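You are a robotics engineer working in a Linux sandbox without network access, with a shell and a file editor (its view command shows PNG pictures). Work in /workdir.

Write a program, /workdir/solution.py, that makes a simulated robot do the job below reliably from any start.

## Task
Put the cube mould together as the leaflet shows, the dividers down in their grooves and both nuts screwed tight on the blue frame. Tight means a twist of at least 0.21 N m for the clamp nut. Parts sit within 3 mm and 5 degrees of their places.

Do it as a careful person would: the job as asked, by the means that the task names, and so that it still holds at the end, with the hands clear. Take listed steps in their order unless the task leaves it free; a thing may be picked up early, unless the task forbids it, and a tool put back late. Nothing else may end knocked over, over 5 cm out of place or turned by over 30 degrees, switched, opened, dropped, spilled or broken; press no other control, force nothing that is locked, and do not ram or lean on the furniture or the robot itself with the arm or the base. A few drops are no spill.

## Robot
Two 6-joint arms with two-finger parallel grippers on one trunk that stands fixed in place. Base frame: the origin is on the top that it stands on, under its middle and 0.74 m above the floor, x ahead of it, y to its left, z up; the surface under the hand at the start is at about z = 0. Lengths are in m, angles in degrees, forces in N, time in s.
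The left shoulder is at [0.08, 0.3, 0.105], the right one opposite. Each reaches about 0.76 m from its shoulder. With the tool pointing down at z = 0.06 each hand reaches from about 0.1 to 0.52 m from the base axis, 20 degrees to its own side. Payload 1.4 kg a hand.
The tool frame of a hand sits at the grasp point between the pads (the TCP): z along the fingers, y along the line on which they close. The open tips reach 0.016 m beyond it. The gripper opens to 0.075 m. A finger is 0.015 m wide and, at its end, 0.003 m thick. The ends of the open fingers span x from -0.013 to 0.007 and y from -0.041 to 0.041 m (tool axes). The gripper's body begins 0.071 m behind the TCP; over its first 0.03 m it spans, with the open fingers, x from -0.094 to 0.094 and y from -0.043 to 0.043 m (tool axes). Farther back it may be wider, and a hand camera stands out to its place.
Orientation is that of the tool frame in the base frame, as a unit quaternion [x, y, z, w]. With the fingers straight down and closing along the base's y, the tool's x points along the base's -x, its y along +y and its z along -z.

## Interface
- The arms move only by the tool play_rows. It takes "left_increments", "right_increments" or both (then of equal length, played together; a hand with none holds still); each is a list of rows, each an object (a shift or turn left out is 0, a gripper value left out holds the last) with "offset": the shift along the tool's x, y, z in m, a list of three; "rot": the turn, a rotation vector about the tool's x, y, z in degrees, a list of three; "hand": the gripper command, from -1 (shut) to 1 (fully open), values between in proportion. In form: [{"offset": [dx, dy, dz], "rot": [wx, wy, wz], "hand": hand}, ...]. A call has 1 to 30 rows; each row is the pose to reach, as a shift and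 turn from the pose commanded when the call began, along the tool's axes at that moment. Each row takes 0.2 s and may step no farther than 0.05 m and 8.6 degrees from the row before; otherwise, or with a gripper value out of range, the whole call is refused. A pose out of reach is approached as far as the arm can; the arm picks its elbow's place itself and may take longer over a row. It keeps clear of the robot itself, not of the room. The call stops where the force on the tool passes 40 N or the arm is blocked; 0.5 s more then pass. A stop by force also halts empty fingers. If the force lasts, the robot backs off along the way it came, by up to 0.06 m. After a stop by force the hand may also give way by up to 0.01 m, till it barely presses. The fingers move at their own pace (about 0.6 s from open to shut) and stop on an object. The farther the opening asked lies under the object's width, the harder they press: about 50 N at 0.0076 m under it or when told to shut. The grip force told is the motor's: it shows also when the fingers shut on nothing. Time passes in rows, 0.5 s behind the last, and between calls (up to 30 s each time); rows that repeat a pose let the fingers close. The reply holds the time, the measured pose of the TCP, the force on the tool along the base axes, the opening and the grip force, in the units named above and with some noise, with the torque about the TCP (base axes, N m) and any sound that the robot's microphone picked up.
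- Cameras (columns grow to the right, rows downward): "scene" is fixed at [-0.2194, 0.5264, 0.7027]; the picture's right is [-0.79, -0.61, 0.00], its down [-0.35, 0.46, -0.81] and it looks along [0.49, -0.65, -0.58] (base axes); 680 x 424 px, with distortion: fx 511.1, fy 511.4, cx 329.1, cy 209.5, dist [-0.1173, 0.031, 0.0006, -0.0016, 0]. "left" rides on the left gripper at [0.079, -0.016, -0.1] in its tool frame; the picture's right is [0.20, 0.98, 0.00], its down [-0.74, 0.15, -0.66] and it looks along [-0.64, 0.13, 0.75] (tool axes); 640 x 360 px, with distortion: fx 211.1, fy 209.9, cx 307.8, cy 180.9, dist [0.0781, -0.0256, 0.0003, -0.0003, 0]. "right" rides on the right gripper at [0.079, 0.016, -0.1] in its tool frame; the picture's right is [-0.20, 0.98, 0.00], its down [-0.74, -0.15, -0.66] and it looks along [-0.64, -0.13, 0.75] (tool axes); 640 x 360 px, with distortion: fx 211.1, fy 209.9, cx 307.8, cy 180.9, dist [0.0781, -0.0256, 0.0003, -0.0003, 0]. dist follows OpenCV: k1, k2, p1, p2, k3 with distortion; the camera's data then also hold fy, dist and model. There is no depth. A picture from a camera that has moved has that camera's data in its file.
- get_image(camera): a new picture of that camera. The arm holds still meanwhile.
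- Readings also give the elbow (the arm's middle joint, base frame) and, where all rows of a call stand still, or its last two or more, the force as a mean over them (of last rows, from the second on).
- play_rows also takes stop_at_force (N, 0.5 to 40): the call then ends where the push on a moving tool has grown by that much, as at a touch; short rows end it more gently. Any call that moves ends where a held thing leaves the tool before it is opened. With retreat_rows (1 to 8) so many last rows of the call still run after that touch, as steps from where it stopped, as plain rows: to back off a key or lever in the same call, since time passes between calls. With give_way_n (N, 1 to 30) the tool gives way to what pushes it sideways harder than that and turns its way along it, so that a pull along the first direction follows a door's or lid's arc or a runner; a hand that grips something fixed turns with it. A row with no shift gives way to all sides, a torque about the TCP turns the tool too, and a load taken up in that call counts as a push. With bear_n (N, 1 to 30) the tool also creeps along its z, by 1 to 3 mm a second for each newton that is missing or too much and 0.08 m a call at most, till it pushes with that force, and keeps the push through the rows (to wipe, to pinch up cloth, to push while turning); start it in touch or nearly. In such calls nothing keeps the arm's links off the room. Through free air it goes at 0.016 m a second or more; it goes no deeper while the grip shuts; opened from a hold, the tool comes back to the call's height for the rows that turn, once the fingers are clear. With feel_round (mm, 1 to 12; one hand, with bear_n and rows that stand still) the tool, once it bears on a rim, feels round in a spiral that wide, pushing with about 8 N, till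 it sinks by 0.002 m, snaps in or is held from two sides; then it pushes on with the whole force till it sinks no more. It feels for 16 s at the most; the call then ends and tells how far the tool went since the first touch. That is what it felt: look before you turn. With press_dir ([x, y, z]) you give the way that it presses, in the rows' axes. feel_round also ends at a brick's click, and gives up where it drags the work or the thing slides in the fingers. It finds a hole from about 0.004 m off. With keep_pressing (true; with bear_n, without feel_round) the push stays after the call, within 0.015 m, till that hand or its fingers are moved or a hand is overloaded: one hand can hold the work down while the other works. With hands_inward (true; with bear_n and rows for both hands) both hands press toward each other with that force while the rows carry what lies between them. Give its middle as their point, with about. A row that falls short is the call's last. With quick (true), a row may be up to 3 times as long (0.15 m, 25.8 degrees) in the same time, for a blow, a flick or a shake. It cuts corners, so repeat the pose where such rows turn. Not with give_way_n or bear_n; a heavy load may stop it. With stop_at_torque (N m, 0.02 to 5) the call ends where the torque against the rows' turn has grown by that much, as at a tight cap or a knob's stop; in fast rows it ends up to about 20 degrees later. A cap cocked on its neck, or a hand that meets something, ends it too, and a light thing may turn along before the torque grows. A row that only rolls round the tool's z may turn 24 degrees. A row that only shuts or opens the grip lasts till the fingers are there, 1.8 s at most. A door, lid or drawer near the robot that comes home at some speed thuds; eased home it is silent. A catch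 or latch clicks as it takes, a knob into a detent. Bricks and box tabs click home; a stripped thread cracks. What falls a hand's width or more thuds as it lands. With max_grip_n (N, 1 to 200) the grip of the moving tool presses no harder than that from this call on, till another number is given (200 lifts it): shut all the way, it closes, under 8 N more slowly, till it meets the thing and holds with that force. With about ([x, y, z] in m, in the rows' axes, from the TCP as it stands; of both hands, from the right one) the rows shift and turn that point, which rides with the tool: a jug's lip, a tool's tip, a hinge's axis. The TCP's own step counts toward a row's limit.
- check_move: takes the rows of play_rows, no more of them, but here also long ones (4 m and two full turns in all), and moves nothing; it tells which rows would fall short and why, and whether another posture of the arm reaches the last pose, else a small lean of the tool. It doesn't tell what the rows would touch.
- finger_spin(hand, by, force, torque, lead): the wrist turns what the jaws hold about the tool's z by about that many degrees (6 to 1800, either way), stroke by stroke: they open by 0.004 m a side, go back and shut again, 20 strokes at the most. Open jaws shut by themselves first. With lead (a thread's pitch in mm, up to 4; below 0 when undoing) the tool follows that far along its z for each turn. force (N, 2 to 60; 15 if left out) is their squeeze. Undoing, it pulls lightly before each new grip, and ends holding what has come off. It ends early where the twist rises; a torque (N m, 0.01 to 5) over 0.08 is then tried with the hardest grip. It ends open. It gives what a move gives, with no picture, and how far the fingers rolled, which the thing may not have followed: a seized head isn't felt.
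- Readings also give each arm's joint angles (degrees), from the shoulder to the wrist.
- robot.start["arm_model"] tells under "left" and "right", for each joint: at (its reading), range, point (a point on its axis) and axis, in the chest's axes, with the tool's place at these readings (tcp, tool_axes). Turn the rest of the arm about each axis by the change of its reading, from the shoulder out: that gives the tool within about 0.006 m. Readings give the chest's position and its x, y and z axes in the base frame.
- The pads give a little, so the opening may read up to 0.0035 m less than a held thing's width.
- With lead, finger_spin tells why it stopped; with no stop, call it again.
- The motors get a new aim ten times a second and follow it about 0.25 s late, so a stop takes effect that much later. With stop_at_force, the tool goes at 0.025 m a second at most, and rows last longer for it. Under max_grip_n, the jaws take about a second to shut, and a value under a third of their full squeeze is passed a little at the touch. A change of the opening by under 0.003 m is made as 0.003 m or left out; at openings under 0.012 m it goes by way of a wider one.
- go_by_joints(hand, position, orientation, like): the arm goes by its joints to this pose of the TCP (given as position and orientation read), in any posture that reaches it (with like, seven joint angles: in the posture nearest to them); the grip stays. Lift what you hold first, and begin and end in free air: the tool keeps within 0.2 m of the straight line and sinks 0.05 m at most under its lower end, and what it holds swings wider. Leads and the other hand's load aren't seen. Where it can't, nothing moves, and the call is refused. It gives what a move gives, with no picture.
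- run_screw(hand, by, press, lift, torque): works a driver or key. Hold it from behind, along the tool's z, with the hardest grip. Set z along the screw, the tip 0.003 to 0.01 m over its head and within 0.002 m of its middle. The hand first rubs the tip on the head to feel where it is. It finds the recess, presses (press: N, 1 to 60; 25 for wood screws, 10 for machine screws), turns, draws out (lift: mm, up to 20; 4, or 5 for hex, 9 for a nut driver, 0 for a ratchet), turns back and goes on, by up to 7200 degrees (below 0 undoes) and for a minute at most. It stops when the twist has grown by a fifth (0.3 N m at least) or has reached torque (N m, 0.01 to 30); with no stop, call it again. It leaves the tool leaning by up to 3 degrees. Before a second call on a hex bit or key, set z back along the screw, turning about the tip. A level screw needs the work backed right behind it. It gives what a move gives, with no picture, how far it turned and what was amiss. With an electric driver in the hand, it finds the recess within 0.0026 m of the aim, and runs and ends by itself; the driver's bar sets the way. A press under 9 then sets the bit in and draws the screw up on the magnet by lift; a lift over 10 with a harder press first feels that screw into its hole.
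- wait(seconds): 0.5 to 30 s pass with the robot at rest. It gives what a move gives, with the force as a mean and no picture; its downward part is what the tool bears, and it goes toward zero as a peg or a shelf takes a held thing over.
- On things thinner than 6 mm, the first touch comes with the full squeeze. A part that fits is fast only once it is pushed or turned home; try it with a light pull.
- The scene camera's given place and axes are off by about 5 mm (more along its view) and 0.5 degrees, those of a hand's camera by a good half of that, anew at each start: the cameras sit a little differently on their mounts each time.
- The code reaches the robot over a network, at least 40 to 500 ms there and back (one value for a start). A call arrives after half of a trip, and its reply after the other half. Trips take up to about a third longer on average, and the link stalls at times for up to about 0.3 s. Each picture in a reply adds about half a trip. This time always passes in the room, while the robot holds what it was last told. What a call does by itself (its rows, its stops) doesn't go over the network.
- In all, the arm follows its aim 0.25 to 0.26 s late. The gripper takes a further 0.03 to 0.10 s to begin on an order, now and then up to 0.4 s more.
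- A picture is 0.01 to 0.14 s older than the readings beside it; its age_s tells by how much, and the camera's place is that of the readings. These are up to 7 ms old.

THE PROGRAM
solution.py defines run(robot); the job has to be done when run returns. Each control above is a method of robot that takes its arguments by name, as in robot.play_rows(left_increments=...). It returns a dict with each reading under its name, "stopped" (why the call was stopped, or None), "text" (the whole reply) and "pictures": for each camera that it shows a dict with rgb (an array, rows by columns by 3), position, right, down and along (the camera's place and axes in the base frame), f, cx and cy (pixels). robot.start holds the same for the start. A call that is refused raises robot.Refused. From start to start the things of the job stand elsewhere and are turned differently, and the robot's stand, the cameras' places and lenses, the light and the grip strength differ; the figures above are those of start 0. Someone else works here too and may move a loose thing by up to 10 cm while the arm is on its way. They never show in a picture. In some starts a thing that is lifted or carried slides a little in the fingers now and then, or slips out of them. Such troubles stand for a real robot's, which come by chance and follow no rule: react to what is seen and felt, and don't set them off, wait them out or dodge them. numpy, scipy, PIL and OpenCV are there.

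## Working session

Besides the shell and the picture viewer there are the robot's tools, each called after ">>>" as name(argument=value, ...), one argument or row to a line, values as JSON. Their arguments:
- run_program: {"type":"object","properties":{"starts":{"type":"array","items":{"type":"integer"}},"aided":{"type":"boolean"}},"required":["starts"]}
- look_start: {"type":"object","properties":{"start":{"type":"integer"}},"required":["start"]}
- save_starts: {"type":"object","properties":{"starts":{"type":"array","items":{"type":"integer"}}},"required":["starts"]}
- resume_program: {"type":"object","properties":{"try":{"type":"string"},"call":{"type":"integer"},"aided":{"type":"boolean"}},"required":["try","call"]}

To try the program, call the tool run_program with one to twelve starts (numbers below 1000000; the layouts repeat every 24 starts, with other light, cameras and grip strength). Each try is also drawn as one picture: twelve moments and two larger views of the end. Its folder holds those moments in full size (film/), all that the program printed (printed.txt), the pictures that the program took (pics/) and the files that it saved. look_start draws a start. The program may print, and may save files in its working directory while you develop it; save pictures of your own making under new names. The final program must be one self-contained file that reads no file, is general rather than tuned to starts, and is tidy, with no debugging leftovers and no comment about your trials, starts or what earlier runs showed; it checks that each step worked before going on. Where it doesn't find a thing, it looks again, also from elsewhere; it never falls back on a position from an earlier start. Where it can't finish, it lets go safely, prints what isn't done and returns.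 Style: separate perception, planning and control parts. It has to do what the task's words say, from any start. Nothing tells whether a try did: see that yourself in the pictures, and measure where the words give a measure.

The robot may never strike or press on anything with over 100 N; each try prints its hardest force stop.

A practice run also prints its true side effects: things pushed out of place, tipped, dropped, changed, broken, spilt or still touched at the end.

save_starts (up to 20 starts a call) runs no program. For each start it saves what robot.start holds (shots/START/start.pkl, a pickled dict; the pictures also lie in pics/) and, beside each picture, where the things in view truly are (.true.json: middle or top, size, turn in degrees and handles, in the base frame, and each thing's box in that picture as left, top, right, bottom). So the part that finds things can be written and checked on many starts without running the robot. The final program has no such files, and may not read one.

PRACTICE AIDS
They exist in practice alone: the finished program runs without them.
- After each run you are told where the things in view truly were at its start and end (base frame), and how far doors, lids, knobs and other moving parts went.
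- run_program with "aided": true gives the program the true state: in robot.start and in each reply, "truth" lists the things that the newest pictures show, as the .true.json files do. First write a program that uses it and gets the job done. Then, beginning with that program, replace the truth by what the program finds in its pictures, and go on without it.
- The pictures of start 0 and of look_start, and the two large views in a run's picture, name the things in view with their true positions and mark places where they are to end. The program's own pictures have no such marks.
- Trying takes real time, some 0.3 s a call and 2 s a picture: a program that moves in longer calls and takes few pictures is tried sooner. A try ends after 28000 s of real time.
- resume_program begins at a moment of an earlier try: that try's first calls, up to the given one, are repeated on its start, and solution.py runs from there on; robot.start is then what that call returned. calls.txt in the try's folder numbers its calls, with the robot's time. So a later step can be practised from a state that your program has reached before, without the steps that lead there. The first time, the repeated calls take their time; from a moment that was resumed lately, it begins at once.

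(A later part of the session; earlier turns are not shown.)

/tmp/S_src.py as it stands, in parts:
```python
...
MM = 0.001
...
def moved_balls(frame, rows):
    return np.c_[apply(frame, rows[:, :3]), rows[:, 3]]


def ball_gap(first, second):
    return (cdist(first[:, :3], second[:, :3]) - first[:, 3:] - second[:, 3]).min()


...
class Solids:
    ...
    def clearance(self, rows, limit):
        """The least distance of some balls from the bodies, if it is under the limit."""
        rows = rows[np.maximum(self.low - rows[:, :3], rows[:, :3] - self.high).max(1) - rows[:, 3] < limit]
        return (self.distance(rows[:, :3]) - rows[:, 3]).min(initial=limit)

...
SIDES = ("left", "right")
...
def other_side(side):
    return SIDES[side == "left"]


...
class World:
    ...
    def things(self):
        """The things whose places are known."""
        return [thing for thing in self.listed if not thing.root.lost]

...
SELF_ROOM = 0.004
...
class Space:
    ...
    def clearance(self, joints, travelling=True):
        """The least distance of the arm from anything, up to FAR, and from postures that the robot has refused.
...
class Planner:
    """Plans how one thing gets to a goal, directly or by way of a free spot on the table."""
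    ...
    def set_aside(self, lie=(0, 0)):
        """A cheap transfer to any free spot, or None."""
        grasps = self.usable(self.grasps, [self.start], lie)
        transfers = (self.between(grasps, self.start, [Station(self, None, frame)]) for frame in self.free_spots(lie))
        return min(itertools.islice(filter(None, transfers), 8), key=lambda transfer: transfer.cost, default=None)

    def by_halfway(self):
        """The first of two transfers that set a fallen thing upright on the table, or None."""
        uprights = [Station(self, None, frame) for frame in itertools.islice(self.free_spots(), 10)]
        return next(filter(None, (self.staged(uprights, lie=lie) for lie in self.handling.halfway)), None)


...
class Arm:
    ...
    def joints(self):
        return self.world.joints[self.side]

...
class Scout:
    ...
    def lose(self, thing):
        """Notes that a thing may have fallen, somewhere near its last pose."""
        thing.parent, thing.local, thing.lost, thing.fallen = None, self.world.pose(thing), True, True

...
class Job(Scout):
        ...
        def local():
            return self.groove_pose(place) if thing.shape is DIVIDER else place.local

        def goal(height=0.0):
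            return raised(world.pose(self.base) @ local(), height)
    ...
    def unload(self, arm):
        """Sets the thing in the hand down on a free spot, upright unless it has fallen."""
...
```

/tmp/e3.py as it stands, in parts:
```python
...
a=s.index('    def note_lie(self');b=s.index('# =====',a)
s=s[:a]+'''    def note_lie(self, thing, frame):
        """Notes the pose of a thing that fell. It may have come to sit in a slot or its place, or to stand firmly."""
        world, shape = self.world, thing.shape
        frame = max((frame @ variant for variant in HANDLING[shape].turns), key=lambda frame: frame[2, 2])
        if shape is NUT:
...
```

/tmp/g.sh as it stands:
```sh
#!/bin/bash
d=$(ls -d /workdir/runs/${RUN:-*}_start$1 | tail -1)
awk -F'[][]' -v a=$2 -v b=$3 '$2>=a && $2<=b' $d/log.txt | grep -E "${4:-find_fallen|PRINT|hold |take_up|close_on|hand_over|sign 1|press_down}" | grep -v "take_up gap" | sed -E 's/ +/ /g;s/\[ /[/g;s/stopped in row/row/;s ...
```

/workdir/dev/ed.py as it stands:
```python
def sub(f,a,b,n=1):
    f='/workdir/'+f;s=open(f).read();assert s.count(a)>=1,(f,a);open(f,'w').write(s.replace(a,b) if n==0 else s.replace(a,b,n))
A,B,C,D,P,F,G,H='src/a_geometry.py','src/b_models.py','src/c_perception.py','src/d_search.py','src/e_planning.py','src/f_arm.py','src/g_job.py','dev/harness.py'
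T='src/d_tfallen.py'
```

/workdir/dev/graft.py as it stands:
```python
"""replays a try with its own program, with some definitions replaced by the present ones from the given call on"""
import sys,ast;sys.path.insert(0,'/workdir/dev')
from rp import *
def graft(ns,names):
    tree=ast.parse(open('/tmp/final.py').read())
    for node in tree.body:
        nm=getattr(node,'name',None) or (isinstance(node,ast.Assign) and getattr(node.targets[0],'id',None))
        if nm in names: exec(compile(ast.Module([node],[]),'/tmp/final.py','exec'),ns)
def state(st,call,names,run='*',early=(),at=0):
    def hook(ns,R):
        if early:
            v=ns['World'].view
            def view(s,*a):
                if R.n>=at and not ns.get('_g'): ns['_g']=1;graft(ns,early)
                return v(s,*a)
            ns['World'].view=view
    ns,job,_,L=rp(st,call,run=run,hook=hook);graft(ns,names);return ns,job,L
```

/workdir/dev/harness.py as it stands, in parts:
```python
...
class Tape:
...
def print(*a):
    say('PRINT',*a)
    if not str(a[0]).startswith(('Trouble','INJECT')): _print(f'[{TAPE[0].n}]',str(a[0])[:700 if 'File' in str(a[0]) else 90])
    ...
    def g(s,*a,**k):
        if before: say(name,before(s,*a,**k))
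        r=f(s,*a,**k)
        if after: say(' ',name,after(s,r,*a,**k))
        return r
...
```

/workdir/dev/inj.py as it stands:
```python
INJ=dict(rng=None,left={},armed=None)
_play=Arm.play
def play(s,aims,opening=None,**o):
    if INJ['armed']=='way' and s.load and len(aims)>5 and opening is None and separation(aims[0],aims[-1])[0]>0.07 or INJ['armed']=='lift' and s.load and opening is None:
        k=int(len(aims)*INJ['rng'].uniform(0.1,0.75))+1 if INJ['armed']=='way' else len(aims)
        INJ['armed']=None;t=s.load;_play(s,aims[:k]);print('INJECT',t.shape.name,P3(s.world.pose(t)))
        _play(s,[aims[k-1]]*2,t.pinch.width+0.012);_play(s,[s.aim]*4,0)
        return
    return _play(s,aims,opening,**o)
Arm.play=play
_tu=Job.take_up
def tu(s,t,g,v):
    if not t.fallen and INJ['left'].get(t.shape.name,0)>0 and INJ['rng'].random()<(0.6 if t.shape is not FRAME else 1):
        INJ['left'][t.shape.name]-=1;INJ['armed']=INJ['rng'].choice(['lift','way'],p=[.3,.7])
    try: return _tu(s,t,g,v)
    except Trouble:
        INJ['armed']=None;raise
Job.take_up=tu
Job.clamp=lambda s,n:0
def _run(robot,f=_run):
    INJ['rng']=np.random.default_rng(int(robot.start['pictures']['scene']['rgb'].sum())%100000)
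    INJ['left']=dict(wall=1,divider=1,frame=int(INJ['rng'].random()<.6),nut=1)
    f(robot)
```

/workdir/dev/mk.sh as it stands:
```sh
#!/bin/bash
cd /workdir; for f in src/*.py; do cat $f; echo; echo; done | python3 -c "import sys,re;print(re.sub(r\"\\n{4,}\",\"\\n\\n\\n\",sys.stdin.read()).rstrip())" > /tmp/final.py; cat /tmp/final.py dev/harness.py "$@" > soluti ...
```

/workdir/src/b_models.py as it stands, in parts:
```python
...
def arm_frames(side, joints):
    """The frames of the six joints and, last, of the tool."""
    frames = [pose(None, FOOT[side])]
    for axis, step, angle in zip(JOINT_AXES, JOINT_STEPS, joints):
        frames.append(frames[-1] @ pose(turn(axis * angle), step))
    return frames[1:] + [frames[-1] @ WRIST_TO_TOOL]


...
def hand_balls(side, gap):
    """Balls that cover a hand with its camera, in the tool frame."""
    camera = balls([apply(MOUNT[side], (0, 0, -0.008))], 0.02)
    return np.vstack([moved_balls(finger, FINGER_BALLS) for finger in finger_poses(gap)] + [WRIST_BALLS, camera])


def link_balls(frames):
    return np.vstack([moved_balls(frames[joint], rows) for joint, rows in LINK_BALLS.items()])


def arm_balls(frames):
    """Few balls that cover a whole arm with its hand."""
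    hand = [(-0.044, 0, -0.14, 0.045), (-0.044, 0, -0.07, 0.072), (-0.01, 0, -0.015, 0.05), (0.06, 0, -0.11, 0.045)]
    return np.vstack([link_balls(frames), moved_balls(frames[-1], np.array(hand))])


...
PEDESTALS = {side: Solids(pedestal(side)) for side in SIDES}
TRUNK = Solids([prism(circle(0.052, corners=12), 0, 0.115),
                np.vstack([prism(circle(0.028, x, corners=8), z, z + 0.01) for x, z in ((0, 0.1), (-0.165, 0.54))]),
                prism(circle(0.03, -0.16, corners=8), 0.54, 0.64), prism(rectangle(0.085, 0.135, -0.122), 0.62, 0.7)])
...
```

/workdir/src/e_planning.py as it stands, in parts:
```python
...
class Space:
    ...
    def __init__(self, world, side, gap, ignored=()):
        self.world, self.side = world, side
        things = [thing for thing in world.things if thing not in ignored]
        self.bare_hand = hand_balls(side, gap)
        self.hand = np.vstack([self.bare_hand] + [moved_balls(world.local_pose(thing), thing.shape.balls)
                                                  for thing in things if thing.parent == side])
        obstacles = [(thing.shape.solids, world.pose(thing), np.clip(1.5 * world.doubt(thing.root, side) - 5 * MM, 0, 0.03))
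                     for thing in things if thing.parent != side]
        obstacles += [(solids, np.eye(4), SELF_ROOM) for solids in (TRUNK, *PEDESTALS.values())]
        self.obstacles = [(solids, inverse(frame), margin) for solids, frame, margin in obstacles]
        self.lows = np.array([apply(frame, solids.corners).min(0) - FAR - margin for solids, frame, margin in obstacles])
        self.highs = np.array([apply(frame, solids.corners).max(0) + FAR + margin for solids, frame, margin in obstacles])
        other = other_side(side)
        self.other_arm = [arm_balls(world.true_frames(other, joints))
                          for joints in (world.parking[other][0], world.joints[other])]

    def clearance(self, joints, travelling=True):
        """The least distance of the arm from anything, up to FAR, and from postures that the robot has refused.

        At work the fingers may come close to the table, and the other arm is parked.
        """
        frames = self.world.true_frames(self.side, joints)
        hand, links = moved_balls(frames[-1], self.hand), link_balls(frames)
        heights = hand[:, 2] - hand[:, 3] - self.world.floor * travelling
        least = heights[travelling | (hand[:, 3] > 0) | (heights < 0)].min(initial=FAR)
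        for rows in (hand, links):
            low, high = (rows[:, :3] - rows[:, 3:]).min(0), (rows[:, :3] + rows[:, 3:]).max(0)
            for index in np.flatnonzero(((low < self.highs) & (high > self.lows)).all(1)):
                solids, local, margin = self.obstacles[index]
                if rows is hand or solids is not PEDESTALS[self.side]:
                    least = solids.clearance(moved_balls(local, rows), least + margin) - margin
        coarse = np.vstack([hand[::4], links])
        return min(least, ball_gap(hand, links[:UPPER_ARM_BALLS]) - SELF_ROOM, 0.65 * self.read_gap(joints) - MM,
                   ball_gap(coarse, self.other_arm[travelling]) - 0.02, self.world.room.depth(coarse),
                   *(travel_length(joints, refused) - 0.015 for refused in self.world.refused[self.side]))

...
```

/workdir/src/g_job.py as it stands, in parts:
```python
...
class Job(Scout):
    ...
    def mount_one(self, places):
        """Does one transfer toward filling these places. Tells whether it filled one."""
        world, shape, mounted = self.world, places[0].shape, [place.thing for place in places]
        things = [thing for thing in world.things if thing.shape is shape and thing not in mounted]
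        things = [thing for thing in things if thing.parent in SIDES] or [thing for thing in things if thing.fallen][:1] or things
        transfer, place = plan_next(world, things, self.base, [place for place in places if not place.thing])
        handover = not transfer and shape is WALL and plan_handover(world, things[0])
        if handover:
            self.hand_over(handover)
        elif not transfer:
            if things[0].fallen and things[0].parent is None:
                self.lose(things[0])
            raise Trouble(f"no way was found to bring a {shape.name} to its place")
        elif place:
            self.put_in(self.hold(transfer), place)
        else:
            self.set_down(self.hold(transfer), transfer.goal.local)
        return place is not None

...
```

```bash
cd /workdir; export OMP_NUM_THREADS=1; sed -n 72,113p src/b_models.py; cat > /tmp/t4.py <<'E'
import sys,time;sys.path.insert(0,'/workdir/dev')
from graft import *
np.set_printoptions(precision=3,suppress=True)
ns,job,L=state(147,168,[],'027');g=type('n',(),ns);w=job.world;a=job.arms['right']
fr=g.arm_frames('right',a.joints)
print('hand-trunk',g.TRUNK.clearance(g.moved_balls(fr[-1],g.hand_balls('right',a.gap)),0.1),'links-trunk',g.TRUNK.clearance(g.link_balls(fr),0.1))
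print('hand-left ped',g.PEDESTALS['left'].clearance(g.moved_balls(fr[-1],g.hand_balls('right',a.gap)),0.1))
fl=g.arm_frames('left',w.joints['left']);print('arms',g.ball_gap(g.arm_balls(fl),g.arm_balls(fr)))
print(w.joints['left']/g.DEG, w.parking['left'][0]/g.DEG)
b=g.link_balls(fr);print(np.c_[b,[g.TRUNK.clearance(r[None],.3) for r in b]][np.argsort([g.TRUNK.clearance(r[None],.3) for r in b])[:3]])
E
python3 /tmp/t4.py
```

```text
def finger_poses(gap):
    """Where the two fingers are in the tool frame; the second one is a mirror image."""
    return [pose(np.diag([1.0, sign, 1.0]), (0, sign * gap / 2, 0)) for sign in (1, -1)]


def strung(start, end, count, radius):
    return balls(np.linspace(start, end, count), radius)


FINGER_BALLS = balls(surface_points(FINGER.bodies, 7 * MM))
WRIST_BALLS = np.vstack([balls(surface_points(PALM.bodies, 16 * MM), 2 * MM),
                         strung((-0.044, 0, -0.118), (-0.044, 0, -0.166), 3, 0.037),
                         strung((-0.015, 0, -0.125), (0.079, 0, -0.11), 6, 0.016)])
UPPER_ARM_BALLS = 6
LINK_BALLS = {1: strung((0, 0, 0.06), (0, 0, 0.264), UPPER_ARM_BALLS, 0.037),
              2: np.vstack([strung((0, 0, 0), (0.05, 0, 0.055), 3, 0.052),
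                            strung((0.08, 0, 0.06), (0.245, 0, 0.06), 6, 0.043)]),
              3: np.array([(0, 0, -0.035, 0.04), (0.03, 0, -0.07, 0.043), (0.062, 0, -0.07, 0.043)])}


def hand_balls(side, gap):
    """Balls that cover a hand with its camera, in the tool frame."""
    camera = balls([apply(MOUNT[side], (0, 0, -0.008))], 0.02)
    return np.vstack([moved_balls(finger, FINGER_BALLS) for finger in finger_poses(gap)] + [WRIST_BALLS, camera])


def link_balls(frames):
    return np.vstack([moved_balls(frames[joint], rows) for joint, rows in LINK_BALLS.items()])


def arm_balls(frames):
    """Few balls that cover a whole arm with its hand."""
    hand = [(-0.044, 0, -0.14, 0.045), (-0.044, 0, -0.07, 0.072), (-0.01, 0, -0.015, 0.05), (0.06, 0, -0.11, 0.045)]
    return np.vstack([link_balls(frames), moved_balls(frames[-1], np.array(hand))])


def pedestal(side):
    x, y, _ = FOOT[side]
    return [prism(circle(0.046, x + 0.005, y, 8), 0, 0.14), prism(rectangle(0.075, 0.205, x, y), 0, 0.008)]


PEDESTALS = {side: Solids(pedestal(side)) for side in SIDES}
hand-trunk 0.05577550868896389 links-trunk 0.06797427683358591
hand-left ped 0.01832867310026598
arms 0.028405313151312908
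[ 5.16 -8.78  9.42 -5.4   0.21 -0.01] [ 5.   -9.04  8.46 -4.41 -0.   -0.  ]
[[ 0.07  0.    0.33  0.04  0.07]
 [ 0.08  0.03  0.32  0.04  0.08]
 [ 0.07 -0.03  0.34  0.04  0.08]]
```

```bash
cd /workdir; export OMP_NUM_THREADS=1; python3 - <<'E'
import sys;sys.path.insert(0,'dev')
from ed import *
sub(P,"(hand[:, 3] > 0) | (heights < 0)]","(hand[:, 3] > 0) | (heights < -2.5 * MM)]")
sub(P,'''        obstacles += [(solids, np.eye(4), SELF_ROOM) for solids in (TRUNK, *PEDESTALS.values())]
''','''        other = other_side(side)
        obstacles += [(TRUNK, np.eye(4), SELF_ROOM), (PEDESTALS[side], np.eye(4), SELF_ROOM), (PEDESTALS[other], np.eye(4), 0.02)]
''')
sub(P,'''        other = other_side(side)
        self.other_arm''','''        self.other_arm''')
E
dev/mk.sh; cat > /tmp/t4.py <<'E'
import sys,time;sys.path.insert(0,'/workdir/dev')
from graft import *
np.set_printoptions(precision=3,suppress=True)
ns,job,L=state(147,169,[],'027');g=type('n',(),ns);w=job.world;a=job.arms['right']
for k in (0,1):
    if k: graft(ns,['Space'])
    P=g.Planner(w,a.load);t0=time.time();T=P.set_aside((0,90));print(T and T.goal.local[:3,3],time.time()-t0)
    T=P.by_halfway();print(T and (T.cost,T.goal.local[:3,3]),time.time()-t0)
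E
python3 /tmp/t4.py
```

```text
None 1.592005729675293
None 5.211207866668701
[ 0.14 -0.07  0.  ] 0.0479280948638916
(0.0, array([ 0.29, -0.15,  0.  ])) 2.018012523651123
```

```bash
cd /workdir; RUN=027 /tmp/g.sh 144 40 330 "find_fallen|PRINT|hold |close_on|hand_over|put_in" | head -40
```

```text
[47] hold wall right cost 0.0 -> base (0.000,-0.033,0.012,180) up [0. 0. 1.]
[56] close_on True gap 0.0158 miss [1.3 0.5 0.8 0.1 0.2 0. ]
[59]  the right arm was stopped: row 16 (right hand): the held thing left the tool; 
[68] ff 3 wall [189. -66. 15.] up [0. 0.97 -0.22] []
[72] ff 5 wall [189. -66. 15.] up [-0.01 0.96 -0.27] []
[72]  no way was found to bring a wall to its place
[80] ff 3 wall [190. -65. 16.] up [-0.02 0.96 -0.27] []
[85] ff 5 wall [190. -65. 17.] up [-0.02 0.96 -0.29] []
[85] hand_over right cost 9.8 (0.285,0.071,0.116,-173)
[94] close_on True gap 0.0499 miss [-0.7 0.4 0.4 -0. -0.3 -0. ]
[110] close_on True gap 0.0158 miss [-0.4 -0.5 -0. 0.4 0.2 -0.5]
[114] hand_over done
[114] hold wall left cost 0.0 -> table (0.155,-0.015,0.000,53) up [0. 0. 1.]
[134] ff 3 wall [157. -15. 25.] up [0. -0.01 1. ] []
[138] ff 5 wall [156. -15. 25.] up [0. -0.01 1. ] []
[140] hold wall right cost 0.0 -> base (0.000,-0.033,0.012,180) up [0. 0. 1.]
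[147] close_on True gap 0.0158 miss [0.3 -0.2 0.2 -0.1 -0.2 0.1]
[166] put_in wall [0.3 0. 0. 0. -0.2 -0. ]
[166] hold wall left cost 0.0 -> table (0.227,0.050,0.000,-9) up [0. 0. 1.]
[174] close_on True gap 0.0158 miss [0.4 0. 1.2 -0.1 -0. 0. ]
[186] hold wall right cost 0.0 -> base (0.000,0.033,0.012,0) up [0. 0. 1.]
[196] close_on True gap 0.0158 miss [-0. -0.3 1.6 0.3 -0. -0. ]
[214] put_in wall [0.2 0.1 0.1 -0. -0.1 -0.1]
[214] hold divider right cost 0.2 -> base (0.028,0.000,0.012,0) up [0. 0. 1.]
[221] close_on True gap 0.0055 miss [-0.1 0.8 0.2 0.1 0. 0. ]
[247] put_in divider [-0.4 0.4 -0. -0.2 -0. -0.8]
[247] hold divider right cost 0.2 -> base (0.084,0.000,0.012,0) up [0. 0. 1.]
[254] close_on True gap 0.0055 miss [-1.2 0.3 0.1 -0. -0. -0. ]
[257]  the right arm was stopped: row 3 (right hand): the held thing left the tool; 
[266] ff 3 divider [224. -547. 29.] up [-0.95 -0.03 0.3 ] []
[271] ff 5 divider [224. -547. 30.] up [-0.95 0.03 -0.3 ] []
[271] hold divider right cost 6.7 -> table (0.190,-0.465,0.000,27) up [0. 0. 1.]
[280] close_on True gap 0.0557 miss [1. -0.5 2.5 0.1 0.1 -0.1]
[297] ff 3 divider [192. -467. 25.] up [-0.01 -0. 1. ] []
[301] ff 5 divider [192. -467. 25.] up [0.01 -0. -1. ] []
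[301] hold divider right cost 0.2 -> base (0.084,0.000,0.012,0) up [0. 0. 1.]
[308] close_on True gap 0.0055 miss [0.2 -0.2 1.8 0.2 0.1 0. ]
```

```bash
cd /workdir; cat src/a_geometry.py; sed -n 1,59p src/b_models.py; sed -n 117,300p src/b_models.py
```

```text
"""Assembles the cube mould: two walls, four dividers, the filling frame and two clamp nuts.

The file has five parts: geometry, models (arm and things), perception, planning and control.
All lengths are in metres and all angles in radians. Poses are 4 x 4 matrices.
"""
import collections
import contextlib
import functools
import itertools

import cv2
import numpy as np
from scipy.optimize import linear_sum_assignment
from scipy.spatial import ConvexHull
from scipy.spatial.distance import cdist
from scipy.spatial.transform import Rotation

# ======================================================================================
# Geometry
# ======================================================================================

MM = 0.001
DEG = np.pi / 180
X, Y, Z = np.eye(3)
DOWN = np.diag([-1.0, 1.0, -1.0])


def turn(vector):
    """Rotation matrix of a rotation vector."""
    return cv2.Rodrigues(np.asarray(vector, float))[0]


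def turn_of(matrix):
    """Rotation vector of a rotation matrix."""
    return cv2.Rodrigues(np.ascontiguousarray(matrix[:3, :3]))[0].ravel()


def pose(rotation=None, position=(0.0, 0.0, 0.0)):
    result = np.eye(4)
    if rotation is not None:
        result[:3, :3] = rotation
    result[:3, 3] = position
    return result


def flat_pose(x, y, yaw, z=0.0):
    return pose(turn(Z * yaw), (x, y, z))


def inverse(frame):
    return pose(frame[:3, :3].T, -frame[:3, :3].T @ frame[:3, 3])


def apply(frame, points):
    return np.asarray(points) @ frame[:3, :3].T + frame[:3, 3]


def shifted(frame, shift):
    return pose(frame[:3, :3], frame[:3, 3] + shift)


def raised(frame, height):
    return shifted(frame, Z * height)


def hovering(tool, height):
    """The tool pose moved up as steeply as it can without moving along the line on which the fingers close."""
    return shifted(tool, height * unit(Z - tool[2, 1] * tool[:3, 1]))


def drawn_back(tool, distance):
    return shifted(tool, -distance * tool[:3, 2])


def spun(frame, angle):
    """The frame turned about the upright through its origin."""
    return pose(turn(Z * angle) @ frame[:3, :3], frame[:3, 3])


def nudge(error, pivot=(0.0, 0.0, 0.0)):
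    """The motion that turns by error[3:] about the pivot and shifts by error[:3]."""
    rotation = turn(error[3:6])
    return pose(rotation, error[:3] + pivot - rotation @ pivot)


def blend(start, end, share):
    """The pose that lies the given share of the straight way from start to end."""
    rotation = turn(share * turn_of(end[:3, :3] @ start[:3, :3].T)) @ start[:3, :3]
    return pose(rotation, start[:3, 3] + share * (end[:3, 3] - start[:3, 3]))


def separation(first, second):
    """Distance and angle between two poses."""
    return (np.linalg.norm(first[:3, 3] - second[:3, 3]),
            np.linalg.norm(turn_of(first[:3, :3].T @ second[:3, :3])))


def offset(frame, reference):
    """Shift and turn (six numbers, base axes) that take the reference to the frame."""
    return np.r_[frame[:3, 3] - reference[:3, 3], turn_of(frame[:3, :3] @ reference[:3, :3].T)]


def displaced(frame, change):
    """The frame moved by such an offset."""
    return pose(turn(change[3:]) @ frame[:3, :3], frame[:3, 3] + change[:3])


def yaw_of(frame):
    return np.arctan2(frame[1, 0], frame[0, 0])


def tilt_of(frame):
    return np.arccos(np.clip(abs(frame[2, 2]), 0, 1))


def unit(vectors):
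    return vectors / np.maximum(np.linalg.norm(vectors, axis=-1, keepdims=True), 1e-12)


def twists(axes, origin):
    """Twists (6 x 6) of shifts along and turns about three axes through a point."""
    result = np.zeros((6, 6))
    result[:3, :3] = result[3:, 3:] = axes
    result[:3, 3:] = np.cross(origin, axes.T).T
    return result


def rectangle(length, width, x=0.0, y=0.0):
    return np.array([(-1, -1), (1, -1), (1, 1), (-1, 1)]) * (length / 2, width / 2) + (x, y)


def circle(radius, x=0.0, y=0.0, corners=16):
    angles = np.arange(corners) * 2 * np.pi / corners
    return np.c_[np.cos(angles), np.sin(angles)] * radius * (1 + 3.3 / corners ** 2) + (x, y)


def prism(outline, bottom, top):
    return np.array([(x, y, z) for x, y in outline for z in (bottom, top)])


def balls(points, radius=0.0):
    """Rows of centre and radius."""
    return np.c_[points, np.full(len(points), radius)]


def moved_balls(frame, rows):
    return np.c_[apply(frame, rows[:, :3]), rows[:, 3]]


def ball_gap(first, second):
    return (cdist(first[:, :3], second[:, :3]) - first[:, 3:] - second[:, 3]).min()


def balls_hide(rows, points, eye):
    """Which points the balls hide from the eye."""
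    sights, towards = unit(points - eye), rows[:, :3] - eye
    along = sights @ towards.T
    between = (along > 0) & (along < np.linalg.norm(points - eye, axis=1)[:, None])
    return (between & ((towards ** 2).sum(1) - along ** 2 < rows[:, 3] ** 2)).any(1)


def surface_points(bodies, step):
    """The corners of convex bodies and points about a step apart on their faces."""
    points = []
    for body in bodies:
        for triangle in body[ConvexHull(body).simplices]:
            count = int(2 * np.linalg.norm(np.ptp(triangle, axis=0)) / step) + 1
            first, second = np.triu_indices(count + 1)
            points.append(np.c_[first, second - first, count - second] @ triangle / count)
    points = np.vstack(points)
    outer = np.argsort(-np.linalg.norm(points - points.mean(0), axis=1))
    _, first = np.unique((points[outer] / step).round(), axis=0, return_index=True)
    return np.vstack([*bodies, points[outer[first]]])


class Solids:
    """A set of convex bodies, each kept as its bounding planes."""

    def __init__(self, bodies):
        self.bodies = [np.asarray(body, float) for body in bodies]
        planes = [np.unique(ConvexHull(body).equations.round(7), axis=0) for body in self.bodies]
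        most = max(len(faces) for faces in planes)
        self.planes = np.array([np.resize(faces, (most, 4)) for faces in planes])
        self.corners = np.vstack(self.bodies)
        self.low, self.high = self.corners.min(0), self.corners.max(0)
        self.centre = (self.low + self.high) / 2
        self.radius = np.linalg.norm(self.high - self.centre)

    def distance(self, points):
        """A lower bound of each point's distance from the bodies, negative inside."""
        return (self.planes[..., :3] @ points.T + self.planes[..., 3:]).max(1).min(0)

    def clearance(self, rows, limit):
        """The least distance of some balls from the bodies, if it is under the limit."""
        rows = rows[np.maximum(self.low - rows[:, :3], rows[:, :3] - self.high).max(1) - rows[:, 3] < limit]
        return (self.distance(rows[:, :3]) - rows[:, 3]).min(initial=limit)

    def depth(self, rows):
        """How far some balls lie inside the bodies, at the least."""
        return -(self.distance(rows[:, :3]) + rows[:, 3]).max()

    def hide(self, points, eye, margin):
        """Which points the bodies, grown by the margin, hide from an eye outside of them."""
        start = self.planes[..., :3] @ points.T + self.planes[..., 3:] - margin
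        end = (self.planes[..., :3] @ eye + self.planes[..., 3])[..., None] - margin
        slope = end - start
        crossing = -start / np.where(np.abs(slope) < 1e-12, 1e-12, slope)
        enter = np.where(slope < 0, crossing, 0).max(1).clip(0, None)
        leave = np.where(slope >= 0, crossing, 1).min(1).clip(None, 1)
        return ((enter < leave) & (end.max(1) > 0)).any(0)


# ======================================================================================
# Models: the arm
# ======================================================================================

SIDES = ("left", "right")
FOOT = {"left": np.array([0.06, 0.3, 0.0]), "right": np.array([0.06, -0.3, 0.0])}
JOINT_AXES = (Z, Y, Y, Y, X, Z)
JOINT_STEPS = np.array([(0, 0, 0), (0.02, 0, 0.105), (0, 0, 0.264), (0.245, 0, 0.06), (0, 0, -0.074), (0, 0, 0)])
JOINT_LOW = np.array([-148, -88, -66, -178, -88, -118]) * DEG
JOINT_HIGH = np.array([148, 118, 85, -2, 88, 118]) * DEG
WRIST_TO_TOOL = pose(DOWN, (-0.044, 0.0, -0.1663))
FULL_GAP = 0.075
TIP = 0.016


def other_side(side):
    return SIDES[side == "left"]


def camera_mount(sign):
    axes = [[0.2029 * sign, -0.7384, -0.6431], [0.9792, 0.153 * sign, 0.1332 * sign], [0.0, -0.6568, 0.754]]
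    return pose(Rotation.from_matrix(axes).as_matrix(), (0.0786, -0.0163 * sign, -0.0996))


MOUNT = {"left": camera_mount(1), "right": camera_mount(-1)}


def arm_frames(side, joints):
    """The frames of the six joints and, last, of the tool."""
    frames = [pose(None, FOOT[side])]
    for axis, step, angle in zip(JOINT_AXES, JOINT_STEPS, joints):
        frames.append(frames[-1] @ pose(turn(axis * angle), step))
    return frames[1:] + [frames[-1] @ WRIST_TO_TOOL]


def arm_joints(side, tool):
    """The elbow-up joint angles that give this tool pose, or None if it is too far."""
    wrist = tool @ inverse(WRIST_TO_TOOL)
    x, y, z = wrist[:3, 3] - FOOT[side]
    swing = np.arctan2(y, x)
    axes = turn(-Z * swing) @ wrist[:3, :3]
    pitch = np.arctan2(axes[0, 2], axes[2, 2])
    out = np.hypot(x, y) - JOINT_STEPS[1, 0] - JOINT_STEPS[4, 2] * np.sin(pitch)
    up = z - JOINT_STEPS[1, 2] - JOINT_STEPS[4, 2] * np.cos(pitch)
    upper, fore = np.linalg.norm(JOINT_STEPS[2:4], axis=1)
    cosine = (out ** 2 + up ** 2 - upper ** 2 - fore ** 2) / (2 * upper * fore)
    if abs(cosine) > 1:
        return None
    bend = np.arccos(cosine)
    shoulder = np.arctan2(out, up) - np.arctan2(fore * np.sin(bend), upper + fore * cosine)
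    elbow = bend - np.arctan2(JOINT_STEPS[3, 0], JOINT_STEPS[3, 2])
    return np.array([swing, shoulder, elbow, pitch - shoulder - elbow,
                     np.arcsin(np.clip(-axes[1, 2], -1, 1)), np.arctan2(axes[1, 0], axes[1, 1])])


def joint_room(joints):
    """How far the joints are from the nearest end of their range."""
    return -np.pi if joints is None else min((joints - JOINT_LOW).min(), (JOINT_HIGH - joints).min())



# ======================================================================================
# Models: the things
# ======================================================================================

# Mixes of red, green and blue, each counted against the table's wood, in which a thing stands out.
TINTS = {"dark": (-0.75, -0.45, 0.2), "steel": (-0.9, -0.3, 1.2), "blue": (-0.95, -0.1, 0.75),
         "brass": (0.9, 0.5, -1.4), "light": (0.7, 0.5, 0.0), "black": (-0.35, -0.4, -0.3),
         "paper": (-0.7, 0.0, 1.0)}
TINT_NAMES = list(TINTS)
OUTLINE, CREASE, ALWAYS = range(3)


def rim(outline, height, facing, tint, mode=OUTLINE, step=3 * MM):
    """Samples along the rim of a level face that faces up (1) or down (-1).

    A row holds the point, the rim's direction, the normals of the face and of the flank, the tint and
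    the mode. An OUTLINE counts only where it borders the background, a CREASE wherever the face shows.
    """
    rows = []
    for start, end in zip(outline, np.roll(outline, -1, axis=0)):
        along = unit(end - start)
        count = max(1, round(np.linalg.norm(end - start) / step))
        for share in (np.arange(count) + 0.5) / count:
            rows.append([*(start + share * (end - start)), height, *along, 0, 0, 0, facing,
                         along[1], -along[0], 0, TINT_NAMES.index(tint), mode])
    return np.array(rows)


def uprights(outline, bottom, top, tint, step=3 * MM):
    """Samples along the upright edges of a prism, in the form of rim()."""
    along = unit(np.roll(outline, -1, axis=0) - outline)
    normals = np.c_[along[:, 1], -along[:, 0], np.zeros(len(along))]
    return np.array([[*corner, z, *Z, *before, *after, TINT_NAMES.index(tint), OUTLINE]
                     for corner, before, after in zip(outline, np.roll(normals, 1, axis=0), normals)
                     for z in np.arange(bottom + step / 2, top, step)])


def carried(frame, edges):
    """Edge samples moved by a pose."""
    directions = edges[:, 3:12].reshape(-1, 3) @ frame[:3, :3].T
    return np.c_[apply(frame, edges[:, :3]), directions.reshape(-1, 9), edges[:, 12:]]


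def silhouette(outline, bottom, top, tint, step=3 * MM):
    return np.vstack([rim(outline, top, 1, tint, step=step), rim(outline, bottom, -1, tint, step=step),
                      uprights(outline, bottom, top, tint, step)])


class Shape:
    """What is known of a kind of thing: its convex bodies and the edges that show in pictures."""

    def __init__(self, name, bodies, edges):
        self.name = name
        self.solids = Solids(bodies)
        self.edges = np.vstack(edges)

    def balls(self):
        return balls(surface_points(self.solids.bodies, 9 * MM))

    def lying(self, roll, pitch):
        """The pose in which the thing lies on the table at the origin, turned by these degrees about x or y."""
        rotation = turn(np.array([roll, pitch, 0]) * DEG)
        return pose(rotation, -rotation @ self.solids.centre * (1, 1, 0) - Z * (self.solids.corners @ rotation[2]).min())

    def ground_point(self, frame):
        """The point of the table under the middle of the thing at this pose."""
        return apply(frame, self.solids.centre) * (1, 1, 0)

    def half_turns(self):
        """The thing as it is, and turned half round about each of its axes."""
        return [nudge(np.r_[0, 0, 0, axis * np.pi], self.solids.centre) for axis in (0 * Z, Z, X, Y)]


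TABLE_SIZE = (0.8, 1.2)
PLATE, WALL_HEIGHT, FRAME_HEIGHT, NUT_HEIGHT = 0.012, 0.050, 0.012, 0.016
STUD_X, STUD_TOP, STUD_RADIUS = 0.120, 0.094, 0.004
PIN_X, PIN_Y, PIN_TOP = 0.107, 0.033, 0.028
WALL_WIDTH, WALL_END, LUG_END, LUG_HEIGHT = 0.016, 0.093, 0.115, 0.008
GROOVES, GROOVE_WIDTH, GROOVE_DEPTH = (-0.084, -0.028, 0.028, 0.084), 0.0072, 0.004
DIVIDER_THICK, DIVIDER_WIDTH = 0.006, 0.057
SLOTS, SLOT_FLOOR = (-0.066, -0.022, 0.022, 0.066), 0.010
WINDOW_LENGTH, WINDOW_WIDTH, FRAME_WIDTH = 0.162, 0.050, 0.082
NUT_RADIUS, HUB_RADIUS, HUB_HEIGHT = 0.0143, 0.0075, 0.006
WALL_TOP = PLATE + WALL_HEIGHT
FRAME_TOP = WALL_TOP + FRAME_HEIGHT
THREAD_START, THREAD_PITCH = 0.0815, 0.00125


def base_shape():
    plate = rectangle(0.274, 0.116)
    studs = [prism(circle(STUD_RADIUS, x, corners=8), PLATE, STUD_TOP) for x in (-STUD_X, STUD_X)]
    pins = [prism(rectangle(0.006, 0.006, x, y), PLATE, PIN_TOP) for x in (-PIN_X, PIN_X) for y in (-PIN_Y, PIN_Y)]
    return Shape("base", [prism(plate, 0, PLATE)] + studs + pins, [silhouette(plate, 0.002, PLATE, "dark", 4 * MM)])


def wall_shape():
    """The grooves are on the wall's -y side."""
    half, floor = WALL_WIDTH / 2, WALL_WIDTH / 2 - GROOVE_DEPTH
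    top = [(-WALL_END, -half), (WALL_END, -half), (WALL_END, half)]
    for x in GROOVES[::-1]:
        right, left = x + GROOVE_WIDTH / 2, x - GROOVE_WIDTH / 2
        top += [(right, half), (right, floor), (left, floor), (left, half)]
    top = -np.array(top + [(-WALL_END, half)])
    lug = rectangle(LUG_END - WALL_END, WALL_WIDTH, (LUG_END + WALL_END) / 2)
    lugs = [prism(outline, 0, LUG_HEIGHT) for outline in (lug, -lug)]
    lug_rim = rim(rectangle(2 * LUG_END, WALL_WIDTH), LUG_HEIGHT, 1, "steel", CREASE)
    holes = [rim(circle(0.0036, x, corners=8)[::-1], LUG_HEIGHT, 1, "steel", CREASE) for x in (-PIN_X, PIN_X)]
    return Shape("wall", [prism(rectangle(2 * WALL_END, WALL_WIDTH), 0, WALL_HEIGHT)] + lugs,
                 [rim(top, WALL_HEIGHT, 1, "steel", CREASE, 2 * MM), lug_rim[np.abs(lug_rim[:, 0]) > WALL_END]] + holes)


def divider_shape():
    """The broad faces mirror their surroundings, so only the rims of the narrow faces count."""
    outline = rectangle(DIVIDER_THICK, DIVIDER_WIDTH)
    edges = [rim(outline, WALL_HEIGHT, 1, "brass", CREASE, 2 * MM), rim(outline, 0, -1, "brass", CREASE, 2 * MM)]
    end = rim(rectangle(DIVIDER_THICK, WALL_HEIGHT), DIVIDER_WIDTH / 2, 1, "brass", CREASE, 2 * MM)
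    edges += [carried(pose(turn(X * sign * 90 * DEG), Z * WALL_HEIGHT / 2), end) for sign in (1, -1)]
    edges = np.vstack(edges)
    return Shape("divider", [prism(outline, 0, WALL_HEIGHT)], edges[edges[:, 11] < 0.5])


def frame_shape(tip_width=0.032, shoulder=0.100):
    end = np.array([(shoulder, -FRAME_WIDTH / 2), (0.136, -tip_width / 2), (0.136, tip_width / 2),
                    (shoulder, FRAME_WIDTH / 2)])
    end_body = np.vstack([end, [(WINDOW_LENGTH / 2, y) for y in (FRAME_WIDTH / 2, -FRAME_WIDTH / 2)]])
    rails = [rectangle(WINDOW_LENGTH + 0.002, (FRAME_WIDTH - WINDOW_WIDTH) / 2, 0, sign * (FRAME_WIDTH + WINDOW_WIDTH) / 4)
             for sign in (1, -1)]
    window = rectangle(WINDOW_LENGTH, WINDOW_WIDTH)[::-1]
    return Shape("frame", [prism(outline, 0, FRAME_HEIGHT) for outline in rails + [end_body, -end_body]],
                 [rim(outline, FRAME_HEIGHT, 1, "blue", CREASE) for outline in (np.vstack([end, -end]), window)])


def nut_shape():
    """A knurled disc that stands on a narrow hub."""
    return Shape("nut", [prism(circle(NUT_RADIUS, corners=12), HUB_HEIGHT, NUT_HEIGHT),
                         prism(circle(HUB_RADIUS, corners=8), 0, HUB_HEIGHT)],
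                 [silhouette(circle(NUT_RADIUS, corners=36), HUB_HEIGHT, NUT_HEIGHT, "black"),
                  silhouette(circle(HUB_RADIUS, corners=18), 0, HUB_HEIGHT, "black")])


def holder_shape():
    plate = rectangle(0.180, 0.076)
    ribs = [prism(rectangle(0.018, 0.066, x), SLOT_FLOOR, 0.022) for x in SLOTS]
    return Shape("holder", [prism(plate, 0, SLOT_FLOOR)] + ribs, [silhouette(plate, 0, SLOT_FLOOR, "dark", 4 * MM)])


BOARD = pose(turn(X * 59.7 * DEG), (0.0, -0.0965, 0.008))
BOARD_WIDTH, BOARD_HEIGHT = 0.42, 0.297
TOP_VIEW = (0.137, 0.057, 0.126, 0.061)


def leaflet_shape():
    """A board that leans back over its foot and faces -y, with a dark picture of the mould from above."""
    profile = [(-0.0965, 0.0), (-0.0965, 0.008), (0.054, 0.265), (0.06, 0.262), (0.0965, 0.0)]
    border = rim(rectangle(BOARD_WIDTH, BOARD_HEIGHT, 0, BOARD_HEIGHT / 2 - 0.003), 0, 1, "paper", CREASE, 10 * MM)
    edges = np.vstack([border[border[:, 1] < 0.1], rim(rectangle(*TOP_VIEW), 0, 1, "black", CREASE, 6 * MM)])
    body = [(x, y, z) for x in (-BOARD_WIDTH / 2, BOARD_WIDTH / 2) for y, z in profile]
    return Shape("leaflet", [body], carried(BOARD, edges))


def fingers_shape(gap):
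    """Both fingers in the tool frame, with their outer front edges and inner rear edges."""
    lines = [(Y, [(6.45, 3.4, 12), (6.4, 5.45, 1), (6.4, 7.45, -10.5), (6.4, 14.7, -28), (6.3, 22.3, -46)]),
             (-Y, [(-5.85, 0.1, 15), (-9.25, 0.05, 11), (-18.4, 0.15, 1), (-33.9, 1.25, -16), (-51.2, 2.45, -35)])]
    edges = [[*apply(finger, start + share * (end - start)), *finger[:3, :3] @ unit(end - start), 0, 0, 0,
              *finger[:3, :3] @ outward, TINT_NAMES.index("black"), ALWAYS]
             for finger in finger_poses(gap) for outward, line in lines
             for start, end in itertools.pairwise(np.array(line) * MM) for share in np.arange(0.1, 1, 0.2)]
    return Shape("fingers", [apply(finger, body) for finger in finger_poses(gap) for body in FINGER.bodies], edges)


BASE, WALL, DIVIDER = base_shape(), wall_shape(), divider_shape()
FRAME, NUT, HOLDER, LEAFLET = frame_shape(), nut_shape(), holder_shape(), leaflet_shape()
```

```bash
cd /workdir; python3 -m pyflakes --version 2>&1 | head -1; python3 -m black --version 2>&1 | head -1; awk 'length>120{print FILENAME":"FNR":"length}' src/*.py | wc -l;  awk 'length>120{print FILENAME":"FNR":"length}' src/*.py | sed 's/src.//;s/_[a-z]*.py//' | tr '\n' ' '
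```

```text
python3.13: No module named pyflakes
python3.13: No module named black
46
b:182:121 b:245:123 c:29:123 c:36:140 c:278:122 d:187:124 d:214:121 d:37:122 d:40:123 d:84:121 d:85:125 d:118:123 e:31:124 e:34:130 e:36:121 e:37:122 e:131:127 e:160:123 e:193:133 e:225:134 e:235:128 e:236:135 e:238:136 e:244:136 e:252:121 e:348:127 e:378:123 e:453:122 g:12:122 g:108:121 g:115:122 g:204:122 g:218:141 g:222:123 g:272:129 g:334:130 g:491:121 g:521:124 g:532:125 g:533:125 g:551:129 g:556:124 g:562:121 g:577:124 g:629:123 g:678:126 
```

```bash
cd /workdir; export OMP_NUM_THREADS=1; python3 - <<'E'
import sys;sys.path.insert(0,'dev')
from ed import *
sub(G,'''            if things[0].fallen and things[0].parent is None:
                self.lose(things[0])
''','''            if things[0].parent in SIDES:
                self.unload(self.arms[things[0].parent])
            elif things[0].fallen:
                self.lose(things[0])
''')
E
dev/mk.sh dev/inj.py
```

```text
(no output)
```

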